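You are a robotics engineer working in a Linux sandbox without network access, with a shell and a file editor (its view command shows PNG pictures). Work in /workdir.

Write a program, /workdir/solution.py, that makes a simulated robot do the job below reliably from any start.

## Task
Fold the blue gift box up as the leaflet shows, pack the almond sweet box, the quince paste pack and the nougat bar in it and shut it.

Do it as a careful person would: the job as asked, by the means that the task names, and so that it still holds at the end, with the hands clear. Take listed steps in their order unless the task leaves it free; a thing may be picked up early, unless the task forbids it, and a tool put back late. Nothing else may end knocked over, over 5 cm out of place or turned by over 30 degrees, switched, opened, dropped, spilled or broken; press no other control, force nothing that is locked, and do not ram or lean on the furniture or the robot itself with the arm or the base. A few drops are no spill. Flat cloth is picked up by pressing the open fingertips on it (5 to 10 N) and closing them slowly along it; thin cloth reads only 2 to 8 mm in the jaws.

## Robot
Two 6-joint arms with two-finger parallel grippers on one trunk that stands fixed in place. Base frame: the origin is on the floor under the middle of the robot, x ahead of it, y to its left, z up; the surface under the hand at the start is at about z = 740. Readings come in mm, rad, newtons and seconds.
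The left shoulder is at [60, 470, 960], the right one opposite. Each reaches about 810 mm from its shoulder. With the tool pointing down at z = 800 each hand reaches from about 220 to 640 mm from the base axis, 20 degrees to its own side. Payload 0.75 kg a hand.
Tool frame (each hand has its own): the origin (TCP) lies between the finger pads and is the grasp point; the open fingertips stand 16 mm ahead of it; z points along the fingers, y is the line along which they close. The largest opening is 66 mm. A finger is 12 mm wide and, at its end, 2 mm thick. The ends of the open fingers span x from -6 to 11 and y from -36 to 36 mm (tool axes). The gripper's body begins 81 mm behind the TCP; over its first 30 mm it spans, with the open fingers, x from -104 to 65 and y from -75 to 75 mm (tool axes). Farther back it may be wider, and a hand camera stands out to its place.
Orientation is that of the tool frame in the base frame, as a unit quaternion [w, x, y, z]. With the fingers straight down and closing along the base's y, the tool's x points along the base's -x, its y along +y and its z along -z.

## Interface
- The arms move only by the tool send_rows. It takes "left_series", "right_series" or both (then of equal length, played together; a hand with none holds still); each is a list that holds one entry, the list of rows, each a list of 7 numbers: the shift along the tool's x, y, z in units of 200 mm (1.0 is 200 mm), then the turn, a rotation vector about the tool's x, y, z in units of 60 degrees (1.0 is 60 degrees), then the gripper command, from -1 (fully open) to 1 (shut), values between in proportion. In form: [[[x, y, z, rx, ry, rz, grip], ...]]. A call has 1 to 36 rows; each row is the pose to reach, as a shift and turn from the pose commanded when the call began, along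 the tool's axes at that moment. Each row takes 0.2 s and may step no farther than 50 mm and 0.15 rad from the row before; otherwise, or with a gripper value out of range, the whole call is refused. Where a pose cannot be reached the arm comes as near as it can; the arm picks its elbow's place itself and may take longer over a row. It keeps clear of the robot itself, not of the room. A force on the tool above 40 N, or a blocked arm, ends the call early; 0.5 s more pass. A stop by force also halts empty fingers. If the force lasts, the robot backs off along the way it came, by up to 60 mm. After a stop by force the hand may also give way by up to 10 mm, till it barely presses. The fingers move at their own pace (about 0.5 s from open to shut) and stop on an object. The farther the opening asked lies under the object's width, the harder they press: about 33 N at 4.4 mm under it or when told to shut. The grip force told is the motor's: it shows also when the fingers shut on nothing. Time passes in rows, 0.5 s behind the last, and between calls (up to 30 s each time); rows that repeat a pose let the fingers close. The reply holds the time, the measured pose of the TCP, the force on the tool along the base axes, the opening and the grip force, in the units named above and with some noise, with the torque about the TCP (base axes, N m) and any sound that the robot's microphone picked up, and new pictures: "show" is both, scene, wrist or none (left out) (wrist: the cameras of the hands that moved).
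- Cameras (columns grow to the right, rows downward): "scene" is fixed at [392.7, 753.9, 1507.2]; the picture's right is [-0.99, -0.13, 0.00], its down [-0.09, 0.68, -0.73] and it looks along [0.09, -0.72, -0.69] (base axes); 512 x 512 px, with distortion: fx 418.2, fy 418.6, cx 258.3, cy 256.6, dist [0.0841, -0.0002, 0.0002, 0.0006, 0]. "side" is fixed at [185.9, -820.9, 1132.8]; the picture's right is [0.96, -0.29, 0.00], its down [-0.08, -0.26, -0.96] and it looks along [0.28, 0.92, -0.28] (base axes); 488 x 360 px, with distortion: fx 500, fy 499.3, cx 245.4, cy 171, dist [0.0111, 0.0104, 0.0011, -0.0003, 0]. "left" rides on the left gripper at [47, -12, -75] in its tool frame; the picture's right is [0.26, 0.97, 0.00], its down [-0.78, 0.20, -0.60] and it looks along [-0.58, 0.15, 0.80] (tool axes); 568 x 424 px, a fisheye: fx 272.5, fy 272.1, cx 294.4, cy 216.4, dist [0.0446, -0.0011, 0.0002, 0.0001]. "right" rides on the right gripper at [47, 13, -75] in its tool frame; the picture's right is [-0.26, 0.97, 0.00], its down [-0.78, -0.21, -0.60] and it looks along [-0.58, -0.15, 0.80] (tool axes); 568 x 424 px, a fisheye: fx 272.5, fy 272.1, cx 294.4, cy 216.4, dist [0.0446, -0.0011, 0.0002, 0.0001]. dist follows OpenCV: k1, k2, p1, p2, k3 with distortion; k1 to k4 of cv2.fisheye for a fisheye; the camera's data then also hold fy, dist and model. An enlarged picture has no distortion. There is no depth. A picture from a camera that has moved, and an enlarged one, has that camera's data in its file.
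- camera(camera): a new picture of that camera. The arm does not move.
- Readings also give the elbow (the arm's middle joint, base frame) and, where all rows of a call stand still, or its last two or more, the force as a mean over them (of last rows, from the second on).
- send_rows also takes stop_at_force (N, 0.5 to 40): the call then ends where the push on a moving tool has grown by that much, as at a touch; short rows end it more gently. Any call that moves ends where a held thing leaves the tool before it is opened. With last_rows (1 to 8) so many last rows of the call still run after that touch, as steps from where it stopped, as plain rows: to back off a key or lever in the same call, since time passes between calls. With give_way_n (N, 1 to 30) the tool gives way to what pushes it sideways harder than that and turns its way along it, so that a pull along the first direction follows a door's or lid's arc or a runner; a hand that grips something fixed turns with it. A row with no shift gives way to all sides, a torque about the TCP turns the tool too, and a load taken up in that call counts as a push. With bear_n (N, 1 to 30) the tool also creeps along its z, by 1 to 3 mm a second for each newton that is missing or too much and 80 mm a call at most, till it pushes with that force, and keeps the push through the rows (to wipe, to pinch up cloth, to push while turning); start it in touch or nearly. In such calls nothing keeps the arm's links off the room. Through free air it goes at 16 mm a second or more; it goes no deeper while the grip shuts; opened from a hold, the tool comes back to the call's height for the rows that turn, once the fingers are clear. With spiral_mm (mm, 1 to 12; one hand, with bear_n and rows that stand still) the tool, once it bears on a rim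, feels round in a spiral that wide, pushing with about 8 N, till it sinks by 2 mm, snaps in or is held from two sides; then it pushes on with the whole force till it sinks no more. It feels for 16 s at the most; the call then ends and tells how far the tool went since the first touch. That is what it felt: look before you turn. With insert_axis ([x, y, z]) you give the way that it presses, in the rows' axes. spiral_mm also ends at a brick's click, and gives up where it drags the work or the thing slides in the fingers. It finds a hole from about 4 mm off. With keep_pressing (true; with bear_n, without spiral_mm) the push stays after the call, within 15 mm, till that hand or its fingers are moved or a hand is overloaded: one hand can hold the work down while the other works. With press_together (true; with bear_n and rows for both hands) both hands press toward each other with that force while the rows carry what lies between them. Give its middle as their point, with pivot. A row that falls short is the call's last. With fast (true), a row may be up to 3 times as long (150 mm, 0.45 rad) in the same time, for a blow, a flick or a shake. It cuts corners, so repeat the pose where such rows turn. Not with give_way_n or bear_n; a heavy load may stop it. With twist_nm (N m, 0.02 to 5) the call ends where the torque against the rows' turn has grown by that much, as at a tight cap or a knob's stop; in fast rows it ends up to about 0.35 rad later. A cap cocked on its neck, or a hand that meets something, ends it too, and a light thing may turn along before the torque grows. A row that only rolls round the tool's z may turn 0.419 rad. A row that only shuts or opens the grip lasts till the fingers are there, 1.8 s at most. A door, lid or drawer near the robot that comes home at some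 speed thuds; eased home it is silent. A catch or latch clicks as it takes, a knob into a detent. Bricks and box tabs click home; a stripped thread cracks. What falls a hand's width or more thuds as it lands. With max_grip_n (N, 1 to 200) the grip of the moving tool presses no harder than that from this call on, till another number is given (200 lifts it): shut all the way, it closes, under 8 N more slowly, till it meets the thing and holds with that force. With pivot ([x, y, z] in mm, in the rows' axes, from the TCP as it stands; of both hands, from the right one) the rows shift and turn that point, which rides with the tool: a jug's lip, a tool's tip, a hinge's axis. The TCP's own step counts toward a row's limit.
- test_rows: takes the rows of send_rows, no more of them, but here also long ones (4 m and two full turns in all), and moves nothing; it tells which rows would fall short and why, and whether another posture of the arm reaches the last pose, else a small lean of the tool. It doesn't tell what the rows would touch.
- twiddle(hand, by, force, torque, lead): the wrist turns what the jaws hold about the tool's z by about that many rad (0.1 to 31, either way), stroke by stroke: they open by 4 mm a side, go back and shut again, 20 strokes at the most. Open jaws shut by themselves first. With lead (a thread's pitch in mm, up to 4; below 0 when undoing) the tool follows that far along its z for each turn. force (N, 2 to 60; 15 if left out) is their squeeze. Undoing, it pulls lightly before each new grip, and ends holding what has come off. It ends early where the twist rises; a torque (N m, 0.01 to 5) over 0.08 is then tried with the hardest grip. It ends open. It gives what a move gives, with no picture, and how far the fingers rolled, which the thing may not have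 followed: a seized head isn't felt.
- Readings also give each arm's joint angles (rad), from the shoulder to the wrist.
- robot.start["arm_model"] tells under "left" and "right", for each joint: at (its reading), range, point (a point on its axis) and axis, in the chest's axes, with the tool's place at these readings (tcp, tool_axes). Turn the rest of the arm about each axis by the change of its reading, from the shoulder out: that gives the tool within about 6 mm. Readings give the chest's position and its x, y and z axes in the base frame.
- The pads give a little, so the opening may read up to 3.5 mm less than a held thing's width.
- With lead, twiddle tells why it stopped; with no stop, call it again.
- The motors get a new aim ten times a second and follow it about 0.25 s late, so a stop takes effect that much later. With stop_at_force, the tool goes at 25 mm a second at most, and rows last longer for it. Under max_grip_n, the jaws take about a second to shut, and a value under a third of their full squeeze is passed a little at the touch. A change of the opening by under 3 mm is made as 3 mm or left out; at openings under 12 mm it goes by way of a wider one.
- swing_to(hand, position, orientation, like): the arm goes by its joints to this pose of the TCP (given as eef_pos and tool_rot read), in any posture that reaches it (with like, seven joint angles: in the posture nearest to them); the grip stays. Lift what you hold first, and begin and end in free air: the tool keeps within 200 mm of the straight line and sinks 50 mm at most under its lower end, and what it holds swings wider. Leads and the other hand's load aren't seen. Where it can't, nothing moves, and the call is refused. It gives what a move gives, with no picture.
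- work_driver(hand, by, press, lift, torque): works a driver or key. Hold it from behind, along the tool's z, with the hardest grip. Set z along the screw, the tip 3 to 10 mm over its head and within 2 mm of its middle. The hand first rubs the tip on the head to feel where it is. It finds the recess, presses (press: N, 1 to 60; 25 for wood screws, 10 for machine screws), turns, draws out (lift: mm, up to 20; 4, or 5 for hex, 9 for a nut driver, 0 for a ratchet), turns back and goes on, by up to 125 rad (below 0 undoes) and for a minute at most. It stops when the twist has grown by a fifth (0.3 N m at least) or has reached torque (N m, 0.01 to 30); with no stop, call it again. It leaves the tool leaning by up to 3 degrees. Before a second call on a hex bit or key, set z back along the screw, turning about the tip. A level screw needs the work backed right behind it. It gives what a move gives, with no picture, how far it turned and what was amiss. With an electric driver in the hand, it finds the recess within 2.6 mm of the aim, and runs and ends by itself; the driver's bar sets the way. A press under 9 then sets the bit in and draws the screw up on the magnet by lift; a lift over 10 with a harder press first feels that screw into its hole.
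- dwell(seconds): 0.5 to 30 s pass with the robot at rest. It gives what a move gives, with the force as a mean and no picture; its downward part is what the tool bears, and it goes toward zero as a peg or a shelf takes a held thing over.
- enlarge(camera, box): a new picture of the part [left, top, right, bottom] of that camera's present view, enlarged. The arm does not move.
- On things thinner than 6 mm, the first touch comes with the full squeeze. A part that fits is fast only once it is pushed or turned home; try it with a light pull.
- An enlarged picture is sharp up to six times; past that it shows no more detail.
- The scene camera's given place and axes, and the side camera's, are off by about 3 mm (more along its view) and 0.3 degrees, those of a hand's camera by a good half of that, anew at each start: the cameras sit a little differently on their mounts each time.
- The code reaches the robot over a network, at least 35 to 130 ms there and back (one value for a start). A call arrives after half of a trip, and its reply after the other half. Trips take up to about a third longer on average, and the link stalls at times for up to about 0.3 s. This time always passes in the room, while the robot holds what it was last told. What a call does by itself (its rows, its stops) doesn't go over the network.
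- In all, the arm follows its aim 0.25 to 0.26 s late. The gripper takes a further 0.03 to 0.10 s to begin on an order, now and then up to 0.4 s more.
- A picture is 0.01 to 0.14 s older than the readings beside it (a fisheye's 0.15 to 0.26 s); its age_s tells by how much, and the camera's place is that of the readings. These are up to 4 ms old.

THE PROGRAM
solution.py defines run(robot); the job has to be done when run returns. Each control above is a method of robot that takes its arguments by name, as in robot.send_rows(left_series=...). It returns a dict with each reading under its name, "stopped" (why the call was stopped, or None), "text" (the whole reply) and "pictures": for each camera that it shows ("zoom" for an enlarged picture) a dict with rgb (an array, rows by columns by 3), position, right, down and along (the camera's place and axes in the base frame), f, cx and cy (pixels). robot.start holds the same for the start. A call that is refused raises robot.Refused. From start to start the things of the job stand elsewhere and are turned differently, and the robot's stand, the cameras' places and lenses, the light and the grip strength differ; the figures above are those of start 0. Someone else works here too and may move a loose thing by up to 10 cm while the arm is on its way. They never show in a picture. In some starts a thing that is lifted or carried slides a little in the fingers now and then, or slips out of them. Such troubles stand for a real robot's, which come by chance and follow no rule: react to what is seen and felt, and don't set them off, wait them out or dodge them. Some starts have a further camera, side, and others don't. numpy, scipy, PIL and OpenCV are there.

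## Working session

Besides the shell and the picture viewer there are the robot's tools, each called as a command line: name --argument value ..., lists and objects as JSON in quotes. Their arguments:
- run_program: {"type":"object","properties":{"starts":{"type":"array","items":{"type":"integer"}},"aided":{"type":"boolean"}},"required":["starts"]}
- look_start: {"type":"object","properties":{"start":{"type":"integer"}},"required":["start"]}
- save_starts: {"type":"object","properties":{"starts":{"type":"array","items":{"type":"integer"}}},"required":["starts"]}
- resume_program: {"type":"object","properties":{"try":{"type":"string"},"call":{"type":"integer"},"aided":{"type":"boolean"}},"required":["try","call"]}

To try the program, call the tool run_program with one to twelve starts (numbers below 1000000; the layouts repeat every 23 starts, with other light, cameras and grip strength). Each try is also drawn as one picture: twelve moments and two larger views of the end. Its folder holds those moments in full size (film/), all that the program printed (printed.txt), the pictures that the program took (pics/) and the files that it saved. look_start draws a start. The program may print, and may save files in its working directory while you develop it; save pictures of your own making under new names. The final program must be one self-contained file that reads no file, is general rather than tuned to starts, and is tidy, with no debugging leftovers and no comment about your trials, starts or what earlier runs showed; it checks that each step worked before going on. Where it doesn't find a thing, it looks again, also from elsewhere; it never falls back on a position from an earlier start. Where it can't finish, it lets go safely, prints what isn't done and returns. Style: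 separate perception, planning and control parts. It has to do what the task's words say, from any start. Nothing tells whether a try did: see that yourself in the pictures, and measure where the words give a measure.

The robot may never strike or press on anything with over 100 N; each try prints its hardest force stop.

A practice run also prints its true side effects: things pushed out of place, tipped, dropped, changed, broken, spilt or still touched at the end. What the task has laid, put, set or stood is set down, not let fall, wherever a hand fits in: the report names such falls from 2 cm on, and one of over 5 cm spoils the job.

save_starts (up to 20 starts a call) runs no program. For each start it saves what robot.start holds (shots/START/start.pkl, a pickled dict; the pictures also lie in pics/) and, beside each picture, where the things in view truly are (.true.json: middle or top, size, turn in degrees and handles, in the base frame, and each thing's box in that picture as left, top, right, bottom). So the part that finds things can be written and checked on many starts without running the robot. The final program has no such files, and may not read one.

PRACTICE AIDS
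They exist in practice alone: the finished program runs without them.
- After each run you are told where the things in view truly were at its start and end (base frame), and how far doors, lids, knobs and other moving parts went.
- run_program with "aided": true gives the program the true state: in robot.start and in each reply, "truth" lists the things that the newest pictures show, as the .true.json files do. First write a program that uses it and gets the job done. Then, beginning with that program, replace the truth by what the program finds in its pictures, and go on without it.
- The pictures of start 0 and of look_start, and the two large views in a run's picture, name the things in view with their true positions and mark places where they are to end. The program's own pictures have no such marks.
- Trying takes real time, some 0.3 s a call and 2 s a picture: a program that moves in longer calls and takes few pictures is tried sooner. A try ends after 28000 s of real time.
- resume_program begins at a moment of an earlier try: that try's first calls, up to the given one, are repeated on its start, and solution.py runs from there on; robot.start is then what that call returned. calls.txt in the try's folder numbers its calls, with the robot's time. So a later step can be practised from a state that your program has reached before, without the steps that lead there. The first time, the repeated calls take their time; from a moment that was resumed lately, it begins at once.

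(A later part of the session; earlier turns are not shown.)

```bash
cd /workdir && cat src/geo.py src/arm.py
```

```text
import numpy as np
import cv2
from scipy.optimize import least_squares
from scipy.spatial.transform import Rotation

# ---------------------------------------------------------------- geometry
TABLE_Z = 740.0
HANDS = ("left", "right")
SIDE = {"left": 1, "right": -1}
EX, EY, EZ = np.eye(3)


def sd(a):
    return np.sin(np.radians(a))


def cd(a):
    return np.cos(np.radians(a))


def unit(v):
    v = np.asarray(v, float)
    return v / np.linalg.norm(v)


def frame(rot=None, pos=None):
    m = np.eye(4)
    if rot is not None:
        m[:3, :3] = rot
    if pos is not None:
        m[:3, 3] = pos
    return m


def inv(m):
    return frame(m[:3, :3].T, -m[:3, :3].T @ m[:3, 3])


def rot_of(vec):
    return cv2.Rodrigues(np.array(vec, float))[0]


def vec_of(rot):
    return Rotation.from_matrix(rot).as_rotvec()


def turn(axis, degrees, point=(0, 0, 0)):
    """The turn about the line along axis through point."""
    r, p = rot_of(np.radians(degrees) * unit(axis)), np.asarray(point, float)
    return frame(r, p - r @ p)


def apply(m, pts):
    return np.asarray(pts, float) @ m[:3, :3].T + m[:3, 3]


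def aim(z, y):
    """Tool axes with the fingers along z, closing as nearly along y as they can."""
    z, y = unit(z), np.asarray(y, float)
    y = unit(y - z * (y @ z))
    return np.column_stack([np.cross(y, z), y, z])


def blend(a, b, s):
    step = rot_of(s * vec_of(a[:3, :3].T @ b[:3, :3]))
    return frame(a[:3, :3] @ step, (1 - s) * a[:3, 3] + s * b[:3, 3])


def on_table(x, y, yaw):
    return frame(rot_of(np.radians(yaw) * EZ), (x, y, TABLE_Z))


def yaw_of(m):
    return np.degrees(np.arctan2(m[1, 0], m[0, 0]))


def wrap(a):
    return (a + 180) % 360 - 180


# ---------------------------------------------------------------- the box
# Box frame: origin on the table under the middle of the floor panel, x towards
# the lid, y to the left. Outlines are those of the flat blank; each starts and
# ends on the panel's crease.
CARD = 3.0


def blank_panels():
    """name -> (parent, point on the crease, its direction, outline)."""
    def both(half):
        return half + [(x, -y) for x, y in half[::-1]]

    def corner(cx, cy, r, start, stop, n):
        return [(cx + r * cd(a), cy + r * sd(a)) for a in np.linspace(start, stop, n)]

    ear = [(60, 85), (60, 134), (63.6, 138), (101.3, 138), (115.5, 113.3), (117, 85)]
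    wing = [(123, 77.5), (125, 87), (130, 97), (138, 106), (150, 118), (168.7, 131.3),
            (203.7, 131.3), (222.7, 77.5)]
    panels = {
        "floor": (None, (0, 0), EX, both([(-56.5, 88), (56.5, 88)])),
        "front": ("floor", (-56.5, 0), EY, both([(-56.5, 85.5), (-119.3, 85.5)]
                                                + corner(-119.3, 0, 10, 90, 18, 3))),
        "back": ("floor", (56.5, 0), -EY, both([(56.5, 85.5), (120, 85.5)])),
        "lid": ("back", (120, 0), -EY, both([(120, 77.5), (230, 77.5)])),
        "tuck": ("lid", (230, 0), -EY, both([(230, 73)] + corner(262.4, 49, 24, 90, 0, 5))),
    }
    for hand, s in SIDE.items():
        def add(name, parent, y, outline):
            panels[f"{hand} {name}"] = (parent, (0, s * y), s * EX, [(u, s * v) for u, v in outline])
        add("front ear", "front", 85, [(-u, v) for u, v in ear])
        add("back ear", "back", 85, ear)
        add("outer", "floor", 88, [(-57.7, 88), (-57.7, 151.5), (57.7, 151.5), (57.7, 88)])
        add("rim", f"{hand} outer", 151.5, [(-53.6, 151.5), (-53.6, 158), (53.6, 158), (53.6, 151.5)])
        add("inner", f"{hand} rim", 158, [(-53.6, 158), (-50.7, 220), (50.7, 220), (53.6, 158)])
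        add("wing", "lid", 77.5, wing)
    return {name: (parent, np.array([*point, CARD / 2]), axis, np.array(outline, float))
            for name, (parent, point, axis, outline) in panels.items()}


PANELS = blank_panels()


def fold(angles):
    """name -> the motion that takes that panel from the flat blank to its folded place."""
    out = {}
    for name, (parent, point, axis, _) in PANELS.items():
        a = angles.get(name, 0.0)
        out[name] = np.eye(4) if parent is None else out[parent] @ turn(axis, a, point) if a else out[parent]
    return out


# ---------------------------------------------------------------- cameras
class Picture:
    """A picture with its lens and the camera's given place."""

    def __init__(self, data):
        self.rgb = np.asarray(data["rgb"])
        self.focal = np.array([data["f"], data.get("fy", data["f"])])
        self.centre = np.array([data["cx"], data["cy"]])
        self.dist = data.get("dist")
        self.fisheye = data.get("model") == "fisheye"
        u, _, v = np.linalg.svd(np.column_stack([data["right"], data["down"], data["along"]]))
        self.pose = frame(u @ v, data["position"])
        self.size = np.array(self.rgb.shape[1::-1])

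    def pixels(self, pts):
        """Pixels of points given in the camera's own frame."""
        x, y, z = np.moveaxis(pts, -1, 0)
        k = self.dist
        if self.fisheye:
            r = np.hypot(x, y)
            t = np.arctan2(r, z)
            s = t * (1 + t ** 2 * (k[0] + t ** 2 * (k[1] + t ** 2 * (k[2] + t ** 2 * k[3])))) / np.maximum(r, 1e-9)
            u, v = x * s, y * s
        else:
            z = np.maximum(z, 1e-3)
            u, v = np.clip(x / z, -3, 3), np.clip(y / z, -3, 3)
            if k is not None:
                r2 = u * u + v * v
                g = 1 + r2 * (k[0] + r2 * (k[1] + r2 * k[4]))
                u, v = (u * g + 2 * k[2] * u * v + k[3] * (r2 + 2 * u * u),
                        v * g + k[2] * (r2 + 2 * v * v) + 2 * k[3] * u * v)
        return np.stack([u, v], -1) * self.focal + self.centre

    def project(self, pts):
        return self.pixels(apply(inv(self.pose), pts))

    def holds(self, px, margin=3):
        ok = ((px > margin) & (px < self.size - 1 - margin)).all(-1)
        if self.fisheye:
            ok &= np.linalg.norm(px - self.centre, axis=-1) < 1.1 * self.focal[0] - margin
        return ok

    def sample(self, image, px):
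        px = px.astype(np.float32)
        return cv2.remap(image, px[..., 0], px[..., 1], cv2.INTER_LINEAR, borderMode=cv2.BORDER_REPLICATE)


# ---------------------------------------------------------------- control
JOINTS = [0, 1, 3, 4, 5, 6]
FULL_GAP = 66.0
TIP = 16.0
TIP_MIDDLE = 2.6
# How far friction keeps each joint from its aim (rad) when it moves up or down.
LAG_UP = np.array([-4.2, -6.7, -9.6, -2.5, 0.0, -5.5]) * 1e-3
LAG_DOWN = np.array([5.3, 17.0, 7.6, 3.5, 4.0, 6.0]) * 1e-3
STIFFNESS = np.array([80, 180, 180, 60, 80, 30]) * 1e3  # of the joints, N mm / rad


class Trouble(Exception):
    """A step that cannot be completed."""


class Chain:
    """The kinematics of one arm."""

    def __init__(self, model, chest):
        self.at = np.array(model["at"])[JOINTS]
        self.range = np.array(model["range"])[JOINTS]
        self.points = np.array(model["point"])[JOINTS] + chest
        self.axes = np.array([unit(model["axis"][j]) for j in JOINTS])
        u, _, v = np.linalg.svd(np.array(model["tool_axes"]).T)
        self.home = frame(u @ v, np.array(model["tcp"]) + chest)

    def links(self, q):
        """The tool's pose, and each joint's point and axis."""
        rot, pos, points, axes = np.eye(3), np.zeros(3), [], []
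        for p, a, d in zip(self.points, self.axes, q - self.at):
            points.append(rot @ p + pos)
            axes.append(rot @ a)
            rot = rot @ rot_of(a * d)
            pos = points[-1] - rot @ p
        return frame(rot, pos) @ self.home, np.array(points), np.array(axes)

    def pose(self, q):
        return self.links(q)[0]

    def solve(self, pose, q):
        """The joint angles near q that give the pose, or come nearest to it."""
        q = np.array(q, float)
        for _ in range(40):
            now, points, axes = self.links(q)
            error = np.r_[pose[:3, 3] - now[:3, 3], 200 * vec_of(pose[:3, :3] @ now[:3, :3].T)]
            if np.abs(error).max() < 0.01:
                break
            jac = np.vstack([np.cross(axes, now[:3, 3] - points).T, 200 * axes.T])
            step = np.linalg.solve(jac.T @ jac + 4 * np.eye(6), jac.T @ error)
            q += step * min(1, 0.4 / np.abs(step).max())
            q[2] = max(q[2], 0.15)
        return q

    def posture(self, pose):
        """The joint angles for a pose, with the elbow up and the wrist not flipped."""
        q = self.solve(pose, self.at)
        if q[4] < 0:
            q = self.solve(pose, q * [1, 1, 1, 1, -1, 1] + [0, 0, 0, np.pi, 0, np.pi])
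        return np.radians(wrap(np.degrees(q)))

    def reaches(self, pose, q):
        return (np.linalg.norm(self.pose(q)[:3, 3] - pose[:3, 3]) < 1
                and (q > self.range[:, 0] + 0.04).all() and (q < self.range[:, 1] - 0.04).all())


def spaced(start, goals, step, angle=0.11, least=1):
    """Poses from start through the goals, at most step (mm) and angle (rad) apart."""
    out = []
    for goal in goals:
        length = np.linalg.norm(goal[:3, 3] - start[:3, 3])
        rotation = np.linalg.norm(vec_of(start[:3, :3].T @ goal[:3, :3]))
        n = max(1, least, int(np.ceil(max(length / step, rotation / angle))))
        out += [blend(start, goal, (i + 1) / n) for i in range(n)]
        start = goal
    return out


class Arm:
    """Moves one hand in true coordinates, allowing for joint offsets and friction."""

    def __init__(self, robot, readings, name):
        self.robot, self.readings, self.name, self.side = robot, readings, name, SIDE[name]
        self.chain = Chain(robot.start["arm_model"][name], np.array(robot.start["chest position"]))
        self.offset = np.zeros(6)
        self.mount = np.eye(4)
        self.camera = inv(self.read) @ Picture(robot.start["pictures"][name]).pose
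        self.asked_gap = FULL_GAP
        self.forget_aim()

    def forget_aim(self):
        self.sent, self.goal, self.push, self.lag = self.read, self.pose, np.zeros(3), np.zeros(6)

    def recalibrate(self, offset, mount):
        self.goal = self.chain.pose(self.chain.solve(self.goal, self.q + self.offset) - self.offset + offset)
        self.offset, self.mount = offset, mount

    @property
    def read(self):
        w, x, y, z = self.readings[self.name + "_tool_rot"]
        return frame(Rotation.from_quat([x, y, z, w]).as_matrix(), self.readings[self.name + "_eef_pos"])

    @property
    def q(self):
        return self.chain.solve(self.read, np.array(self.readings[self.name + "_joint angles"])[JOINTS])

    @property
    def pose(self):
        return self.chain.pose(self.q + self.offset)

    @property
    def gap(self):
        return self.readings[self.name + "_finger_gap"]

    @property
    def force(self):
        return np.array(self.readings[self.name + "_wrist_force"])

    def send(self, poses, gaps, **options):
        back = inv(self.sent)
        rows = []
        for pose, gap in zip(poses, gaps):
            d = back @ pose
            rows.append([*(d[:3, 3] / 200).tolist(), *(vec_of(d[:3, :3]) / (np.pi / 3)).tolist(),
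                         float(1 - 2 * gap / FULL_GAP)])
        self.readings.update(self.robot.send_rows(**{self.name + "_series": [rows]}, **options))
        self.sent = poses[-1]
        return self.readings["stopped"]

    def lead(self, poses, pushes):
        """What to command so that the hand comes to the given poses and pushes so hard there."""
        q, lag, out = self.q, self.lag, []
        for pose, push in zip(poses, pushes):
            new = self.chain.solve(pose, q + self.offset) - self.offset
            _, points, axes = self.chain.links(new)
            down = LAG_DOWN.copy()
            down[1] += 7.5e-5 * (np.linalg.norm((points[4] - points[1])[:2]) - 430)
            bend = np.cross(axes, apply(pose, TIP * EZ) - points) @ push / STIFFNESS
            lag = lag + np.clip(np.abs(new - q) / 0.004, 0, 1) * (np.where(new > q, LAG_UP, down) - lag)
            q = new
            out.append(self.chain.pose(q + bend - lag))
        return out, lag

    def move(self, goals, step=35, gap=None, push=None, free=True, stay=0, **options):
        """Goes along straight lines through the goals. Returns why it was stopped, or None.

        gap is the opening of the jaws and push the force of the fingertips, each one in all or
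        one for each goal; free says that the hand ends in free air, so that its readings tell
        what was last commanded.
        """
        goals = [goals] if isinstance(goals, np.ndarray) else list(goals)
        widths = np.broadcast_to(self.asked_gap if gap is None else gap, len(goals))
        forces = np.broadcast_to(0.0 if push is None else push, (len(goals), 3))
        poses, gaps, pushes = [], [], []
        for goal, width, force in zip(goals, widths, forces):
            start, before = (poses[-1], pushes[-1]) if poses else (self.goal, self.push)
            part = spaced(start, [goal], step, least=int(np.linalg.norm(force - before) / 3))
            poses += part
            gaps += [width] * len(part)
            pushes += list(np.linspace(before, force, len(part) + 1)[1:])
        for series in (poses, gaps, pushes):
            series += series[-1:] * stay
        while poses:
            count = min(len(poses), 30)
            while True:
                led, lag = self.lead(poses[:count], pushes)
                parts = [spaced(a, [b], 48, 0.145) for a, b in zip([self.sent] + led, led)]
                if sum(map(len, parts)) <= 36:
                    break
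                count -= 3
            self.asked_gap = gaps[count - 1]
            stopped = self.send(sum(parts, []), [g for g, part in zip(gaps, parts) for _ in part], **options)
            if stopped:
                self.forget_aim()
                return stopped
            self.goal, self.push, self.lag = poses[count - 1], pushes[count - 1], lag
            if free and push is None:
                self.sent = blend(self.sent, self.chain.pose(self.q - lag), 0.7)
            poses, gaps, pushes = poses[count:], gaps[count:], pushes[count:]
        return None

    def shift(self, by, **options):
        return self.move(frame(pos=by) @ self.goal, **options)

    def settle(self, within=1.5):
        for _ in range(2):
            if np.linalg.norm(self.pose[:3, 3] - self.goal[:3, 3]) > within:
                self.move(self.goal, stay=1)

    def travel(self, goal, then=(), **options):
        """Goes to a pose in free air: the wrist on a straight line, its joints evenly."""
        first, last = self.q + self.offset, self.chain.posture(goal)
        if not self.chain.reaches(goal, last):
            raise Trouble(f"the {self.name} arm does not reach where it has to go")
        start, way = self.goal, []
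        n = 2 + int(np.abs(last - first).max() / 0.25)
        for s in np.arange(1, n + 1) / n:
            pose = self.chain.pose((1 - s) * first + s * last)
            pose[:3, 3] = (1 - s) * start[:3, 3] + s * goal[:3, 3]
            q = self.chain.solve(pose, (1 - s) * first + s * last)
            way.append(self.chain.pose(q))
        return self.move(way + list(then), **options)

    def jaws(self, gap, rows=3, **options):
        self.asked_gap = gap
        return self.send([self.sent] * rows, [gap] * rows, **options)

    def press(self, force, rows=6, **options):
        """Bears straight down with that force, and keeps on doing so."""
        down = (self.pose[:3, :3].T @ -EZ).tolist()
        self.send([self.sent] * rows, [self.asked_gap] * rows, bear_n=force, insert_axis=down,
                  keep_pressing=True, **options)
        self.forget_aim()

    def look(self):
        """A picture from the hand's camera, with the camera's true pose."""
        self.readings.update(self.robot.dwell(seconds=0.5))
        picture = Picture(self.robot.camera(camera=self.name)["pictures"][self.name])
        picture.hand, picture.q, picture.given = self.name, self.q, picture.pose
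        picture.tool, picture.gap = self.pose, self.gap
        picture.pose = self.camera_pose(picture.q, picture.given, self.offset, self.mount)
        return picture

    def camera_pose(self, q, given, offset, mount):
        return self.chain.pose(q + offset) @ inv(self.chain.pose(q)) @ given @ mount
```

```bash
cd /workdir && cat src/plan.py src/job.py
```

```text
# ---------------------------------------------------------------- planning
# Hand poses are worked out in the box frame for the left hand, and mirrored for the right.
MIRROR = np.diag([1.0, -1.0, 1.0, 1.0])


def for_hand(hand, pose):
    return pose if hand == "left" else MIRROR @ pose @ MIRROR


def tool_at(tip, z, y, across=0.0):
    """The pose with the fingers' ends at tip, or the point that far along the tool's y from them."""
    axes = aim(z, y)
    return frame(axes, np.asarray(tip, float) - axes @ [0, across, TIP])


def touching(spot, z, y):
    """The pose of shut fingers whose lowest corner is at spot."""
    axes = aim(z, y)
    corner = [TIP_MIDDLE - 6 * np.clip(5 * axes[2, 0], -1, 1), -1.5 * np.clip(5 * axes[2, 1], -1, 1), TIP]
    return frame(axes, np.asarray(spot, float) - axes @ corner)


def leaning(out, back=0.0):
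    """The way the fingers point when the hand leans outwards, and towards the lid."""
    return unit([-np.tan(np.radians(back)), -np.tan(np.radians(out)), -1])


def rolled(out, back, roll):
    """Tool axes for a leaning hand; roll 0 closes across the box, its camera on the near side."""
    return aim(leaning(out, back), [-sd(roll), cd(roll), 0])


def viewing(axes, target, distance):
    """The pose with these tool axes from which the camera sees target clear of the fingers."""
    return frame(axes, np.asarray(target, float) - axes @ (distance * unit([-0.36, 0.1, 0.93]) + [47, -12, -75]))


def parked(hand):
    return for_hand(hand, frame(rolled(0, 0, 0), [300, 400, 1040]))


# (lean outwards, lean away from the robot, roll, distance) of the views that calibrate a hand.
SURVEY = {"left": [(0, 0, 0, 300), (35, 0, 0, 210), (30, 20, -50, 220), (0, -25, -90, 210),
                   (0, -20, 20, 220), (40, 0, 90, 230), (10, -10, 110, 200)],
          "right": [(30, 0, 0, 260), (45, 0, 10, 210), (40, 10, -50, 230), (15, -20, -90, 210),
                    (30, -25, 20, 220), (45, 0, 90, 230), (30, -15, 95, 210)]}


def crease(name, angles, along):
    """A frame on a panel's crease: x the way the unfolded panel lies, z its parent's inner side."""
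    parent, point, axis, _ = PANELS[name]
    return fold(angles)[parent] @ frame(np.column_stack([np.cross(EZ, axis), -axis, EZ]), point + along * np.abs(axis))


def lifting(radius, angle, lean, gap=FULL_GAP, flip=1, sideways=0.0):
    """In a crease frame: the outer finger's end under the panel, which stands at that angle."""
    tip = radius * np.array([cd(angle), 0, sd(angle)]) + CARD / 2 * np.array([sd(angle), 0, -cd(angle)])
    z = -np.array([sd(lean), np.tan(np.radians(sideways)), cd(lean)])
    pose = tool_at(tip, z, flip * np.array([cd(lean), 0, -sd(lean)]), flip * gap / 2)
    return pose @ frame(pos=[6 * np.clip(5 * pose[2, 0], -1, 1) - TIP_MIDDLE, 0, 0])


def raised(pose, by):
    return frame(pos=by * EZ) @ pose


def pressing(spot, lean, towards, roll):
    """Shut fingers on spot, the hand leaning towards one azimuth and its camera at another."""
    z = -np.array([sd(lean) * cd(towards), sd(lean) * sd(towards), cd(lean)])
    return touching(spot, z, np.cross(z, [cd(roll), sd(roll), 0]))


def gripping(name, angles, spot, along, flip=1):
    """The jaws on both faces of a panel: their ends at spot of the blank, pointing along it."""
    pose = tool_at([*spot, CARD / 2], [*along, 0], flip * EZ) @ frame(pos=[-TIP_MIDDLE, 0, 0])
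    return fold(angles)[name] @ pose


def sweep(*keys, step=7):
    """Values from the first tuple through the others, none changing by more than step."""
    keys = np.array(keys, float).reshape(len(keys), -1)
    parts = [np.linspace(a, b, int(np.abs(b - a).max() / step) + 2)[1:] for a, b in zip(keys, keys[1:])]
    return np.squeeze(np.vstack(parts), axis=1) if keys.shape[1] == 1 else np.vstack(parts)


def headroom(box, angles, start, goal):
    """The height at which the fingers clear the box on the straight way between two poses."""
    folded = fold(angles)
    points = np.vstack([apply(box @ folded[name], np.c_[outline, 0 * outline[:, 0]])
                        for name, (_, _, _, outline) in PANELS.items()])
    way = np.linspace(start[:2, 3], goal[:2, 3], 20)
    away = np.linalg.norm(points[:, None, :2] - way, axis=2).min(1)
    return max(TABLE_Z + 70, np.max(points[:, 2] + 45 - np.interp(away, [80, 110, 160, 220], [0, 75, 75, 300])))


def astride(x, z, lean, gap):
    """In a side wall's crease frame: open jaws with the outer finger's end at (x, z)."""
    pose = tool_at([x, 0, z], [-sd(lean), 0, -cd(lean)], [-cd(lean), 0, sd(lean)], -gap / 2)
    return pose @ frame(pos=[-TIP_MIDDLE, 0, 0])


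def behind_ear(wall, wall_angle, radius, angle):
    """Shut fingers low on the outer face of a left ear that stands at that angle."""
    name, end = f"left {wall} ear", 1 if wall == "back" else -1
    tip = apply(fold({wall: wall_angle, name: angle})[name], [end * 77.5, 85 + radius, -2])
    forward = np.interp(angle, [0, 90], [0, 25]) if wall == "back" else 0
    z = leaning(45, -forward)
    return tool_at(tip, z, np.cross(z, EY)) @ frame(pos=[-TIP_MIDDLE, 0, 0])


# ---------------------------------------------------------------- the job
HOLD_FORCE = 20.0


class Job:
    def __init__(self, robot):
        self.robot, self.readings = robot, dict(robot.start)
        self.arms = {hand: Arm(robot, self.readings, hand) for hand in HANDS}
        self.left, self.right = self.arms["left"], self.arms["right"]
        self.box = on_table(350, 150, 0)
        self.angles = {}

    # ---- moves
    def fly(self, arm, goal, then=(), **options):
        """Takes a free hand to a pose, over the box."""
        height = headroom(self.box, self.angles, arm.goal, goal)
        if height > arm.goal[2, 3] + 5:
            arm.shift((height - arm.goal[2, 3]) * EZ)
        over = raised(goal, max(0, height - goal[2, 3]))
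        arm.travel(over, then=[goal, *then], **options)

    def park(self, arm):
        self.fly(arm, parked(arm.name), gap=FULL_GAP)

    def hold(self, arm, pose):
        """Presses the card to the table with shut fingers, so that it cannot slide."""
        pose = self.box @ pose
        self.fly(arm, raised(pose, 70), then=[raised(pose, 6)], gap=0)
        arm.move([pose, pose], push=[-2 * EZ, -HOLD_FORCE * EZ], step=3)

    def let_go(self, arm):
        arm.move([arm.goal, raised(arm.goal, 75)])

    def drag(self, arm, spot, roll, places, force=15):
        """Slides the flat blank through the given places with the open fingertips."""
        hold = tool_at([*spot, CARD], -EZ, [-sd(roll), cd(roll), 0]) @ frame(pos=[-TIP_MIDDLE, 0, 0])
        self.fly(arm, raised(self.box @ hold, 8), gap=60)
        arm.move([self.box @ hold] * 2, push=[-2 * EZ, -force * EZ], step=3)
        way = [place @ hold for place in spaced(self.box, places, 20, 0.12)]
        steps = np.diff([pose[:3, 3] for pose in [arm.goal] + way], axis=0)
        arm.move(way, push=[force * (0.55 * unit(step) - EZ) for step in steps], step=20)
        self.box = places[-1]
        self.let_go(arm)

    def pry(self, arm, name, along, length, flip=1, upto=53):
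        """Lifts a flat panel's edge: one fingertip stands on the crease, the other presses on the
        cut edge, and the hand tilts."""
        at = self.box @ crease(name, {}, along)
        wide = min(FULL_GAP, length + 5)
        foot = np.array([length + 4.5 - wide, 0, CARD / 2])

        def pose(angle, gap):
            stand = tool_at(foot, -EZ, flip * EX, -flip * gap / 2) @ frame(pos=[-TIP_MIDDLE, 0, 0])
            return at @ turn(-EY, angle, foot) @ stand

        self.fly(arm, raised(pose(-2.3, wide), 8), gap=wide)
        arm.settle()
        arm.move([pose(-2.3, wide)] * 2, push=[-3 * EZ, -16 * EZ], step=3)
        e = inv(at) @ arm.pose
        note("   tips", apply(e, [0, -flip * wide / 2, TIP]), apply(e, [0, flip * wide / 2, TIP]))
        arm.move(pose(-2.3, wide - 4.5), gap=0, push=-16 * EZ, stay=6, max_grip_n=9)
        gap = arm.gap
        arm.move([pose(a, gap) for a in sweep(-2.3, 15, step=4)], push=-18 * EZ)
        arm.move([pose(a, gap) for a in sweep(15, upto, step=6)], push=-20 * EZ)
        arm.move([pose(a, gap) for a in sweep(upto, 22, step=6)], push=-14 * EZ)
        arm.move([pose(22, FULL_GAP)] * 2, gap=FULL_GAP, push=[-8 * EZ, -3 * EZ], max_grip_n=200)
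        self.let_go(arm)
        self.angles[name] = 16

    def push_panel(self, arm, at, keys, force, **how):
        """Pushes a panel round its crease, through keys of (radius, angle, lean, gap)."""
        way = sweep(*keys)
        arm.move([at @ lifting(*key, **how) for key in way], step=9, gap=way[:, 3],
                 push=[at[:3, :3] @ turn(-EY, a)[:3, :3] @ [0, 0, force] for a in way[:, 1]])

    def carry(self, arm, to):
        """Slides the box to another place by its front wall."""
        hold = gripping("front", self.angles, (-97, 35), (1, 0))
        self.fly(arm, raised(self.box @ hold, 50), then=[self.box @ hold], gap=40)
        arm.jaws(0)
        arm.move([place @ hold for place in spaced(self.box, [to], 25, 0.1)], stay=1)
        self.box = to
        arm.jaws(30)
        self.let_go(arm)

    # ---- steps
    def survey(self):
        """Finds the blank, and calibrates both hands on it."""
        views = []
        self.park(self.right)
        for arm in (self.left, self.right):
            for out, back, roll, distance in SURVEY[arm.name]:
                y = np.clip(self.box[1, 3] + 20, 140, 220) if arm is self.left else -np.clip(self.box[1, 3] - 80, 20, 110)
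                spot = [380, y, TABLE_Z]
                arm.travel(for_hand(arm.name, viewing(rolled(out, back, roll), spot, distance)))
                picture = arm.look()
                seen, weight, share = fit_blank(picture, spot_blank(picture)[0])
                if share > 0.6:
                    views.append((picture, seen, weight, 0))
                    if len(views) == 1:
                        found = picture.pose @ seen
                        self.box = on_table(*found[:2, 3], yaw_of(found))
            self.park(arm)
        self.box, worst = calibrate(self.arms, views)
        note("views", len(views), np.array(worst), self.box[:2, 3], yaw_of(self.box))

    def lid_grip(self, back, slope, depth=90):
        return self.box @ gripping("lid", {"back": back, "lid": slope - back}, (120 + depth, 0), (-1, 0), -1)

    def reaching(self, arm, spot):
        """A pose to press on spot, leaning towards the shoulder as much as reach asks for."""
        to = apply(inv(self.box), arm.chain.points[1]) - spot
        towards = np.degrees(np.arctan2(to[1], to[0]))
        for lean in range(0, 50, 2):
            pose = pressing(spot, lean, towards, towards)
            if np.linalg.norm(to + 216 * pose[:3, 2]) < 560:
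                break
        return pose

    def take_lid(self):
        arm, gap = self.left, 56

        def under(back, slope, tuck, depth):
            angles = {"back": back, "lid": slope - back, "tuck": tuck}
            return self.box @ gripping("tuck", angles, (286.4 - depth, 0), (-1, 0), -1) @ frame(pos=[0, 1.5 - gap / 2, 0])

        at = self.box @ crease("tuck", {}, 0)
        self.fly(arm, raised(at @ lifting(66, 4, 50, gap), 10), then=[at @ lifting(66, 4, 50, gap)], gap=gap)
        arm.settle()
        arm.move(at @ lifting(42, 5, 50, gap), step=5)
        arm.move(under(12, 25, 15, 22), step=8)
        arm.move([under(12, 25, 15, 76), under(12, 25, 0, 76)], step=8)
        arm.move([self.lid_grip(12, 25) @ frame(pos=[0, 1.5 - g / 2, 0]) for g in (42, 28, 14, 3)],
                 gap=[42, 28, 14, 0], stay=3)

    def swing_lid(self, *keys):
        """Leads the gripped lid through keys of (back wall's angle, lid's slope, pull along the lid,
        push across the wall, push downwards)."""
        way, out = sweep(*keys), self.box[:3, 0]
        self.left.move([self.lid_grip(b, s) for b, s in way[:, :2]], step=10,
                       push=[pull * (cd(s) * out + sd(s) * EZ) + push * (cd(b) * EZ - sd(b) * out) - down * EZ
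                             for b, s, pull, push, down in way])

    def raise_back(self):
        arm = self.left
        self.hold(self.right, self.reaching(self.right, [20, 0, CARD]))
        self.take_lid()
        self.swing_lid((12, 25, 0, 0, 0), (35, 35, 3, 1.5, 0), (55, 35, 3, 2, 0), (60, 22, 2, 2, 0), (88, 42, 0, 2.5, 1))
        self.angles.update(back=88, lid=-46)
        self.let_go(self.right)
        self.park(self.right)
        self.swing_lid((88, 42, 0, 2.5, 1), (110, 65, 0, 2, 3), (135, 90, 0, 1, 4))
        self.swing_lid((135, 90, 0, 1, 4), (149, 98, 0, 0, 13))
        self.swing_lid((149, 98, 0, 0, 4), (95, 90, 0, 0, 2))
        self.swing_lid((95, 90, 0, 0, 2), (95, 130, 0, 0, 3))
        self.swing_lid((95, 130, 0, 0, 3), (82, 82, 0, 0, 0))
        arm.jaws(30)
        arm.move(self.lid_grip(82, 82, 185), step=20)
        self.angles.update(back=80, lid=0)

    def raise_front(self):
        arm, at = self.right, self.box @ crease("front", {}, 30)
        self.hold(self.left, pressing([38, 0, CARD], 25, 0, 90))
        self.fly(arm, raised(at @ lifting(70, 4, 38, flip=-1), 10), then=[at @ lifting(70, 4, 38, flip=-1)], gap=FULL_GAP)
        arm.settle()
        self.push_panel(arm, at, [(70, 4, 38, 66), (51, 5, 38, 66)], 0, flip=-1)
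        self.push_panel(arm, at, [(51, 5, 38, 66), (48, 45, 42, 66), (48, 100, 42, 40), (48, 136, 45, 26)], 2, flip=-1)
        self.push_panel(arm, at, [(48, 136, 45, 26), (48, 152, 45, 26)], 9, flip=-1)
        self.push_panel(arm, at, [(48, 148, 45, 26), (50, 75, 42, 40), (90, 70, 42, 40)], 0, flip=-1)
        self.angles.update(front=77)
        self.let_go(self.left)

    def fold_ear(self, side, wall, to=146):
        arm = self.left

        def pose(radius, angle):
            return self.box @ for_hand(side, behind_ear(wall, self.angles[wall], radius, angle))

        back_off = frame(pos=[0, 0, -70])
        self.fly(arm, pose(42, -50) @ back_off, then=[pose(42, -50)], gap=0)
        arm.move([pose(*key) for key in sweep((42, -50), (38, 0), (38, 90), step=10)], step=9)
        arm.move([pose(*key) for key in sweep((38, 90), (38, to), step=10)], step=9, stay=1)
        arm.move([pose(*key) for key in sweep((38, to), (38, 80), step=15)] + [pose(38, 80) @ back_off], step=15)
        self.angles[f"{side} {wall} ear"] = 88

    def lift_flap(self, side):
        arm, at = self.left, crease("left outer", {}, -5)

        def pose(outer, rim, inner, depth, lean, gap):
            folded = fold({"left outer": outer, "left rim": rim, "left inner": inner})["left inner"]
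            x, _, z = apply(inv(at) @ folded, [0, 220 - depth, 0])
            return self.box @ for_hand(side, at @ astride(x, z, lean, gap))

        start = [self.box @ for_hand(side, at @ astride(x, z, 45, 66)) for x, z in ((142, 15), (138, 4), (113, 4))]
        self.fly(arm, start[0], then=start[1:2], gap=FULL_GAP)
        arm.settle()
        arm.move(start[2], step=6)
        for way in sweep((0, 0, 15, 20, 45, 66), (30, 8, 28, 20, 45, 66)), sweep((30, 8, 28, 20, 45, 66), (60, 15, 35, 22, 40, 66), (90, 22, 42, 24, 30, 50)):
            arm.move([pose(*key) for key in way], gap=way[:, 5], step=12)
        way = sweep((90, 22, 42, 24, 30, 50), (35, 5, 25, 22, 45, 66), (25, 0, 10, -15, 45, 66), step=12)
        arm.move([pose(*key) for key in way], gap=way[:, 5], step=20)
        self.angles.update({f"{side} outer": 38, f"{side} rim": 5, f"{side} inner": 25})

    def roll_flap(self, side):
        arm, at = self.left, crease("left outer", {}, -5)

        def through(*keys, **options):
            way = sweep(*keys, step=6)
            arm.move([self.box @ for_hand(side, at @ astride(*key)) for key in way], gap=way[:, 3], step=10, **options)

        through((150, 60, 50, 66), (135, 18, 65, 66))
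        through((135, 18, 65, 66), (98, 18, 65, 66), (58, 37, 65, 66), (16, 43, 65, 66))
        through((16, 43, 65, 66), (4, 50, 40, 58), (2.5, 55, 15, 52))
        through((2.5, 55, 15, 52), (2.5, 52, 0, 48))
        through((2.5, 52, 0, 48), (2.5, 35, 0, 40))
        through((2.5, 35, 0, 40), (2.5, 22, 0, 25))
        through((2.5, 22, 0, 25), (2.5, 18, 0, 10))
        arm.move(arm.goal, gap=0, stay=4)
```

```bash
cd /workdir && cat src/dev.py x/e14.py tools/dry.py tools/lib.py tools/srch.py
```

```text
# ================================================================ DEV
import pickle, base64, time, traceback
np.set_printoptions(precision=1, suppress=True, linewidth=200)
def note(*a): print(*[round(float(x),1) if isinstance(x,(float,np.floating)) else x for x in a])
class Proxy:
    def __init__(s, r, n=0): s.r=r; s.n=n; s.start=r.start; s.Refused=r.Refused; s.last=r.start; s.trace=False; s.job=None
    def __getattr__(s, k):
        f=getattr(s.r,k)
        def g(**kw):
            s.n+=1; out=f(**kw)
            if 'truth' in out: s.last=out
            for l in out['text'].split('\n'):
                if any(w in l.lower() for w in('sound','click','heard','thud','short','buckl')): print('   !',s.n,l[:150])
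            if out.get('stopped'): print('   stop',s.n,out['stopped'][:90])
            return out
        return g
def short(n): return ''.join(w[0] for w in n.split()).upper() if ' ' in n else n
TN={'front wall':'front','back wall':'back','wall top':'rim','outer wall':'outer','inner wall':'inner','lid wing':'wing','tuck flap':'tuck'}
def truth_angles(j):
    o={}
    for t in j.robot.last.get('truth',[]):
        if 'now' in t:
            n=t['name'].replace('blue gift box ','')
            for a,b in TN.items(): n=n.replace(a,b)
            o[n]=t['now']
    return o
def truth_box(j):
    T={t['name']:t for t in j.robot.last.get('truth',[])}; t=T.get('blue gift box')
    if t is None: return None,0
    ax=[(np.degrees(np.arctan2(T[k]['axis'][1],T[k]['axis'][0]))+d) for k,d in(('blue gift box front wall',-90),('blue gift box back wall',90),('blue gift box left outer wall',0)) if k in T]
    y=t['yaw']+90; y=y+np.mean([wrap(a-y) for a in ax]) if ax else y
    return on_table(t['centre'][0],t['centre'][1],y),t['tilt']
def sync(j):
    B,_=truth_box(j); j.box=j.G@B; j.angles.update({k:v for k,v in truth_angles(j).items() if k in PANELS})
def say(j,arm,tag='',across=0):
    B,tilt=truth_box(j); A=truth_angles(j); d=inv(j.box)@getattr(j,'G',np.eye(4))@B if B is not None else np.eye(4)
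    print(f'#{j.robot.n}',tag,arm.name[0],apply(inv(j.box)@arm.pose,[0,across*arm.side*arm.gap/2,TIP]),'F',(j.box[:3,:3].T@arm.force).round(0).astype(int),'g%.0f'%arm.gap,
          'dB',np.r_[d[:2,3],yaw_of(d)].round(0).astype(int),'t%.0f'%tilt if tilt else '',' '.join(f'{short(k)}={v:.0f}' for k,v in sorted(A.items()) if abs(v)>1.5))
def save(j,name):
    st={k:v for k,v in j.__dict__.items() if k not in('robot','readings','arms','left','right')}
    arms={h:{k:v for k,v in a.__dict__.items() if k not in('robot','readings','chain')} for h,a in j.arms.items()}
    start={k:j.robot.start[k] for k in('arm_model','chest position')}; start['pictures']={h:{**j.robot.start['pictures'][h],'rgb':np.zeros((424,568,0))} for h in HANDS}
    pickle.dump((j.robot.n,st,arms,start,{k:v for k,v in j.readings.items() if k not in('pictures','truth','text')}),open(f'state_{name}.pkl','wb'))
    print(f'== saved {name} at call {j.robot.n} t={j.readings["time_s"]}')
def shot(j,cam='side',c=(0,0,50),r=170):
    d=j.cams.get(cam) or j.cams['scene']; cam=cam if cam in j.cams else 'scene'; p=Picture(d); x,y=p.project(apply(j.box,c)); k=p.focal[0]*r/np.linalg.norm(apply(j.box,c)-p.pose[:3,3]); w,h=p.size
    j.robot.enlarge(camera=cam,box=[int(max(0,x-k)),int(max(0,y-k*h/w)),int(min(w,x+k)),int(min(h,y+k*h/w))])
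_move=Arm.move; TRACE=set()
def move(self,goals,*a,**k):
    r=_move(self,goals,*a,**k)
    import inspect
    f=inspect.stack(0)[1]
    if f.function in TRACE: say(JOB,self,f'{f.function}:{f.lineno-f.frame.f_code.co_firstlineno}')
    return r
Arm.move=move
def trace(*n): TRACE.clear(); TRACE.update(n)
def dataset(j,name,views=((0,0,0),(35,0,0),(5,10,-75)),d=360,fixed=True):
    P=[]
    for v in views:
        j.fly(j.left,viewing(rolled(*v),apply(j.box,[15,0,30]),d),gap=66); P.append(j.left.look())
    if fixed: P.append(Picture(j.robot.camera(camera='scene')['pictures']['scene']))
    sync(j); pickle.dump(dict(pics=[p.__dict__ for p in P],box=j.box,angles=dict(j.angles),known=truth_angles(j)),open(f'data_{name}.pkl','wb')); say(j,j.left,'DATA '+name)
def begin(robot):
    if STATE is None:
        j=Job(Proxy(robot)); j.cams={k:{**v,'rgb':np.zeros(v['rgb'].shape[:2]+(0,))} for k,v in robot.start['pictures'].items() if k in('scene','side')}; return j
    n,st,arms,start,rd=pickle.loads(base64.b64decode(STATE)); p=Proxy(robot,n); p.start={**rd,**robot.start,**start}
    j=Job(p); j.__dict__.update(st)
    for h in arms: j.arms[h].__dict__.update(arms[h])
    return j
def run(robot):
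    global JOB
    j=JOB=begin(robot)
    try: experiment(j)
    except Exception: print(traceback.format_exc()[-900:])
def experiment(j):
    L,R=j.left,j.right
    trace('swing_lid','fold_ear','lift_flap','through','roll_flap')
    j.drag(L,(176,95),-90,[on_table(380,160,90)]); sync(j)
    j.raise_front(); sync(j); say(j,R,'front')
    j.raise_back(); say(j,L,'back'); sync(j); save(j,'walls')
    j.carry(L,on_table(372,255,170)); say(j,L,'carried'); sync(j); shot(j); save(j,'carried')
    j.hold(R,for_hand('right',pressing([0,-75,CARD],44,-90,-90)))
    j.fold_ear('right','back'); j.fold_ear('right','front'); sync(j); shot(j); save(j,'ears')
    j.lift_flap('right'); save(j,'lifted')
    j.roll_flap('right'); shot(j); save(j,'pinched')
    L.jaws(30); say(j,L,'open'); j.let_go(L); shot(j)
"""kinematic dry run of solution.py (dev only): reach, limits, table/platform/hand clearance"""
import pickle,sys,os,base64,inspect
exec(open('/workdir/tools/srch.py').read())
from scipy.spatial import cKDTree
ns={'__name__':'sol'}; exec(compile(open('/workdir/solution.py').read(),'solution.py','exec'),ns)
class Mock:
    class Refused(Exception): pass
    def __init__(s):
        s.start=dict(ST); s.t=0; s.n=0
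        if ns.get('STATE'):
            _,st,arms,start,rd=pickle.loads(base64.b64decode(ns['STATE'])); s.start.update(rd); s.start.update({k:v for k,v in start.items() if k!='pictures'}); s.off={h:arms[h]['offset'] for h in HANDS}
        else: s.off={h:np.zeros(6) for h in HANDS}
        s.ch={h:Chain(s.start['arm_model'][h],np.array(s.start['chest position'])) for h in HANDS}
        s.q={h:np.array(s.start[h+'_joint angles'])[[0,1,3,4,5,6]] for h in HANDS}; s.cmd={h:s.ch[h].pose(s.q[h]) for h in HANDS}; s.gap={h:66 for h in HANDS}
        s.start.pop('truth',None); s.key=None; s.board=float(os.environ.get('BOARD',10))
    def out(s):
        o={'time_s':s.t,'stopped':None,'text':'','pictures':ST['pictures']}
        for h in HANDS:
            P=s.ch[h].pose(s.q[h]); o[h+'_eef_pos']=P[:3,3]; o[h+'_tool_rot']=np.roll(Rotation.from_matrix(P[:3,:3]).as_quat(),1)
            o[h+'_joint angles']=np.insert(s.q[h],2,0); o[h+'_finger_gap']=s.gap[h]; o[h+'_wrist_force']=[0,0,0]; o[h+'_grasp_force']=0
        return o
    def body(s,h):
        P,pts,_=s.ch[h].links(s.q[h]+s.off[h]); G={k:apply(P,v[::3]) for k,v in parts(s.gap[h],h).items()}
        G['fore']=np.array([pts[2]*a+pts[4]*(1-a) for a in np.linspace(0,1,15)]); return G
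    def send_rows(s,**kw):
        s.n+=1; bad={}
        def flag(k,v):
            bad[k]=min(bad.get(k,1e9),v)
        for h in HANDS:
            if h+'_series' not in kw: continue
            rows=kw[h+'_series'][0]; assert len(rows)<=36; base=s.cmd[h]; o=s.body('left' if h=='right' else 'right'); tr={k:cKDTree(v) for k,v in o.items()}
            for r in rows:
                P=base@frame(rot_of(np.array(r[3:6])*np.pi/3),np.array(r[:3])*200); q=s.ch[h].solve(P,s.q[h]); s.gap[h]=(1-r[6])*33
                if not s.ch[h].reaches(P,q): flag(h+' UNREACH q%s'%np.degrees(q).round(-1).astype(int),0)
                if np.abs(q-s.q[h]).max()>.45: flag(h+' jump J5=%d'%np.degrees(q[4]).round(-1),-np.degrees(np.abs(q-s.q[h]).max()))
                s.q[h]=q; s.cmd[h]=P; s.t+=.2
                for k,X in s.body(h).items():
                    rr=32 if k=='fore' else 0
                    if k[:2] not in('f+','f-') and X[:,2].min()-rr<752: flag(f'{h} {k}/table',X[:,2].min()-rr-740)
                    d=np.hypot(np.maximum(X[:,0]-PLAT[0],0),np.maximum(X[:,2]-PLAT[1],0)).min()-rr
                    if d<25: flag(f'{h} {k}/plat',d)
                    j=ns['JOB']
                    if k[:2] not in('f+','f-'):
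                        key=str(j.angles)
                        if s.key!=key: s.key,s.tree=key,cloud([j.angles]) if any(abs(a)>3 for a in j.angles.values()) else None
                        if s.tree is not None:
                            d=s.tree.query(apply(inv(j.box),X))[0].min()-rr
                            if d<10: flag(f'{h} {k}/box',d)
                    d=np.hypot(np.maximum(X[:,1]-s.board,0),np.maximum(X[:,2]-772,0)).min()
                    if d<8: flag(f'{h} {k}/board',d)
                    for k2,t in tr.items():
                        d=t.query(X)[0].min()-rr-(32 if k2=='fore' else 0)
                        if d<25: flag(f'{h} {k}/other {k2}',d)
        s.t+=.5
        if bad: print('   DRY',[f.function+':%d'%(f.lineno-f.frame.f_code.co_firstlineno) for f in inspect.stack(0) if f.function not in('send_rows','send','move','g','run','<module>','shift','travel')][:2],' | '.join(f'{k} {v:.0f}' for k,v in list(bad.items())[:5]))
        return s.out()
    def __getattr__(s,k): return lambda **kw: s.out()
os.makedirs('/tmp/dry',exist_ok=True); os.chdir('/tmp/dry')
ns['STIFFNESS']=ns['STIFFNESS']*(1 if '-k' in sys.argv else 1e6)
ns['sync']=lambda j,**k:None
if '-v' not in sys.argv: ns['say']=lambda j,arm,tag='',*a,**k:print(tag,end='; ')
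m=Mock(); ns['run'](m); print('\ntime',m.t)
"""exec the parts into one namespace + clearance model (dev only)"""
import os,pickle
for _f in ('geo','see','arm','plan'):
    if os.path.exists(f'/workdir/src/{_f}.py'): exec(compile(open(f'/workdir/src/{_f}.py').read(),_f,'exec'))
np.set_printoptions(precision=1,suppress=True,linewidth=200)
ST=pickle.load(open('/workdir/shots/0/start.pkl','rb'))
CH={h:Chain(ST['arm_model'][h],np.array([0,0,960.])) for h in HANDS}
def _box(x,y,z,d=6):
    g=[np.linspace(a,b,max(2,int((b-a)/d)+1)) for a,b in(x,y,z)]; P=np.stack(np.meshgrid(*g),-1).reshape(-1,3)
    return P[((P==P.min(0))|(P==P.max(0))).any(1)]
def _finger():
    P=[]
    for z in np.arange(16,-73,-3.):
        w=np.interp(z,[-72,-48,16],[27,27,6]); t=np.interp(z,[-72,-35,16],[25,24,1.8])
        c=np.interp(z,[-48,16],[0,2.6])
        for x in np.linspace(-w,w,max(3,int(w/2))): P+=[(x+c,0,z),(x+c,t,z)]
        for y in np.linspace(0,t,max(2,int(t/4))): P+=[(w+c,y,z),(c-w,y,z)]
    return np.array(P)
_F=_finger(); _a=np.linspace(0,6.28,20)
_W=np.array([(36*np.cos(a),36*np.sin(a),z) for a in _a for z in np.arange(-96,-240,-10)])
def parts(gap,hand):
    s=SIDE[hand]; cy=(-25,0) if s>0 else (0,25)
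    return {'f+':_F+[0,gap/2,0],'f-':_F*[1,-1,1]-[0,gap/2,0],'rail':_box((-22,22),(-76,76),(-96,-72)),'cam':_box((35,58),cy,(-95,-72)),'hous':_box((-125,-70),(-22,22),(-135,-90)),'wrist':_W}
def poly_d(o,P):
    a=o; b=np.roll(o,-1,0); d=b-a; t=np.clip(((P[:,None]-a)*d).sum(-1)/np.maximum((d*d).sum(-1),1e-9),0,1)
    dist=np.linalg.norm(P[:,None]-a-t[...,None]*d,axis=-1).min(1)
    c=((a[:,1]>P[:,None,1])!=(b[:,1]>P[:,None,1]))&(P[:,None,0]<a[:,0]+(P[:,None,1]-a[:,1])*d[:,0]/np.where(d[:,1]==0,1e-9,d[:,1]))
    return np.where(c.sum(1)%2==1,0,dist)
def short(n): return ''.join(w[0] for w in n.split()).upper() if ' ' in n else n
def clear(hand,P,gap,angles,B,other=None,lim=12):
    """P in box frame. other=(hand,P,gap)"""
    out=[]; F=fold(angles); W=B@P; q=CH[hand].posture(W); ok=CH[hand].reaches(W,q); pts=CH[hand].links(q)[1]
    G={k:apply(P,v) for k,v in parts(gap,hand).items()}
    G['fore']=apply(inv(B),np.array([pts[2]*s+pts[4]*(1-s) for s in np.linspace(0,1,15)]))
    for k,X in G.items():
        r=32 if k=='fore' else 0
        if X[:,2].min()-r<lim: out.append('%s/table %.0f'%(k,X[:,2].min()-r))
        Xw=apply(B,X); d=np.linalg.norm(np.stack([np.maximum(Xw[:,0]-PLAT[0],0),np.maximum(Xw[:,2]-PLAT[1],0)]),axis=0).min()-r
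        if d<25: out.append('%s/plat %.0f'%(k,d))
        for n,(_,_,_,o) in PANELS.items():
            L=apply(inv(F[n]),X); near=(np.abs(L[:,2]-1.5)<lim+2+r)&(L[:,:2]>o.min(0)-lim-r).all(1)&(L[:,:2]<o.max(0)+lim+r).all(1)
            if near.any():
                L=L[near]; d=np.hypot(poly_d(o,L[:,:2]),L[:,2]-1.5).min()-1.5-r
                if d<lim and (np.abs(F[n]-np.eye(4)).max()>1e-6): out.append('%s/%s %.0f'%(k,short(n),d))
    if other:
        from scipy.spatial import cKDTree
        for k2,v in parts(other[2],other[0]).items():
            t=cKDTree(apply(other[1],v))
            for k,X in G.items():
                d=t.query(X)[0].min()-(32 if k=='fore' else 0)
                if d<30: out.append('%s/O%s %.0f'%(k,k2,d))
    return ('' if ok else 'UNREACH ')+'q%s r%.0f '%(np.degrees(q).round().astype(int),np.linalg.norm(pts[4]-pts[1]))+' '.join(out)
PLAT=(150,890)
exec(open('/workdir/tools/lib.py').read())
from scipy.spatial import cKDTree
import itertools
def _fill(o,d=5):
    g=np.stack(np.meshgrid(np.arange(o[:,0].min(),o[:,0].max()+1,d),np.arange(o[:,1].min(),o[:,1].max()+1,d)),-1).reshape(-1,2)
    e=np.array([p for p,_ in edge_points(o,4)]+list(o)); P=np.vstack([g[poly_d(o,g)==0],e]); return np.c_[P,np.full(len(P),1.5)]
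FILL={n:_fill(p[3]) for n,p in PANELS.items()}
def cloud(states,skip=()):
    out=[]
    for a in states:
        F=fold(a); out+=[apply(F[n],FILL[n]) for n in PANELS if np.abs(F[n]-np.eye(4)).max()>1e-6 and n not in skip]
    return cKDTree(np.vstack(out))
_PC={}
def body(hand,gap):
    if (hand,gap) not in _PC:
        p=parts(gap,hand); p={k:v[::2] for k,v in p.items()}; _PC[hand,gap]=(np.vstack(list(p.values())),np.concatenate([[k]*len(v) for k,v in p.items()]))
    return _PC[hand,gap]
def hands_tree(L): return cKDTree(np.vstack([apply(P,body(h,g)[0]) for h,P,g in L]))
def score(hand,P,gap,B,tree=None,others=None,tipfree=0,reach=590):
    """returns dict of clearances"""
    W=B@P; q=CH[hand].posture(W)
    if not CH[hand].reaches(W,q): return None
    pts=CH[hand].links(q)[1]; X0,names=body(hand,gap); X=apply(P,X0); o={}
    if np.linalg.norm(pts[4]-pts[1])>reach: return None
    fore=np.array([pts[2]*s+pts[4]*(1-s) for s in np.linspace(0,1,10)])
    nf=X0[:,2]<-60; o['table']=X[nf,2].min()
    Xw=apply(B,X); f=lambda Y:np.hypot(np.maximum(Y[:,0]-PLAT[0],0),np.maximum(Y[:,2]-PLAT[1],0)).min()
    o['plat']=min(f(Xw),f(fore)-32)-15
    m=X0[:,2]<16-tipfree+1e-6
    if tree is not None:
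        d=tree.query(X[m])[0]-1.5; o['box:'+names[m][d.argmin()]]=d.min()
    if others is not None: o['other']=others.query(X)[0].min()-15
    o['jl']=np.degrees(min((q-CH[hand].range[:,0]).min(),(CH[hand].range[:,1]-q).min()))*2
    o['j5']=np.degrees(abs(q[4]))*2-20
    return o
def best(cands,n=6):
    R=[(min(o.values()),k,o) for k,o in cands if o]; R.sort(key=lambda r:-r[0])
    for s,k,o in R[:n]: print(round(s),k,{a:int(b) for a,b in o.items()})
def lean_pose(spot,lean,az,roll):
    """lean from vertical toward azimuth az (box frame); tool x toward azimuth roll"""
    z=-np.array([sd(lean)*cd(az),sd(lean)*sd(az),cd(lean)]); x=np.array([cd(roll),sd(roll),0])
    return touching(spot,z,np.cross(z,x))
```

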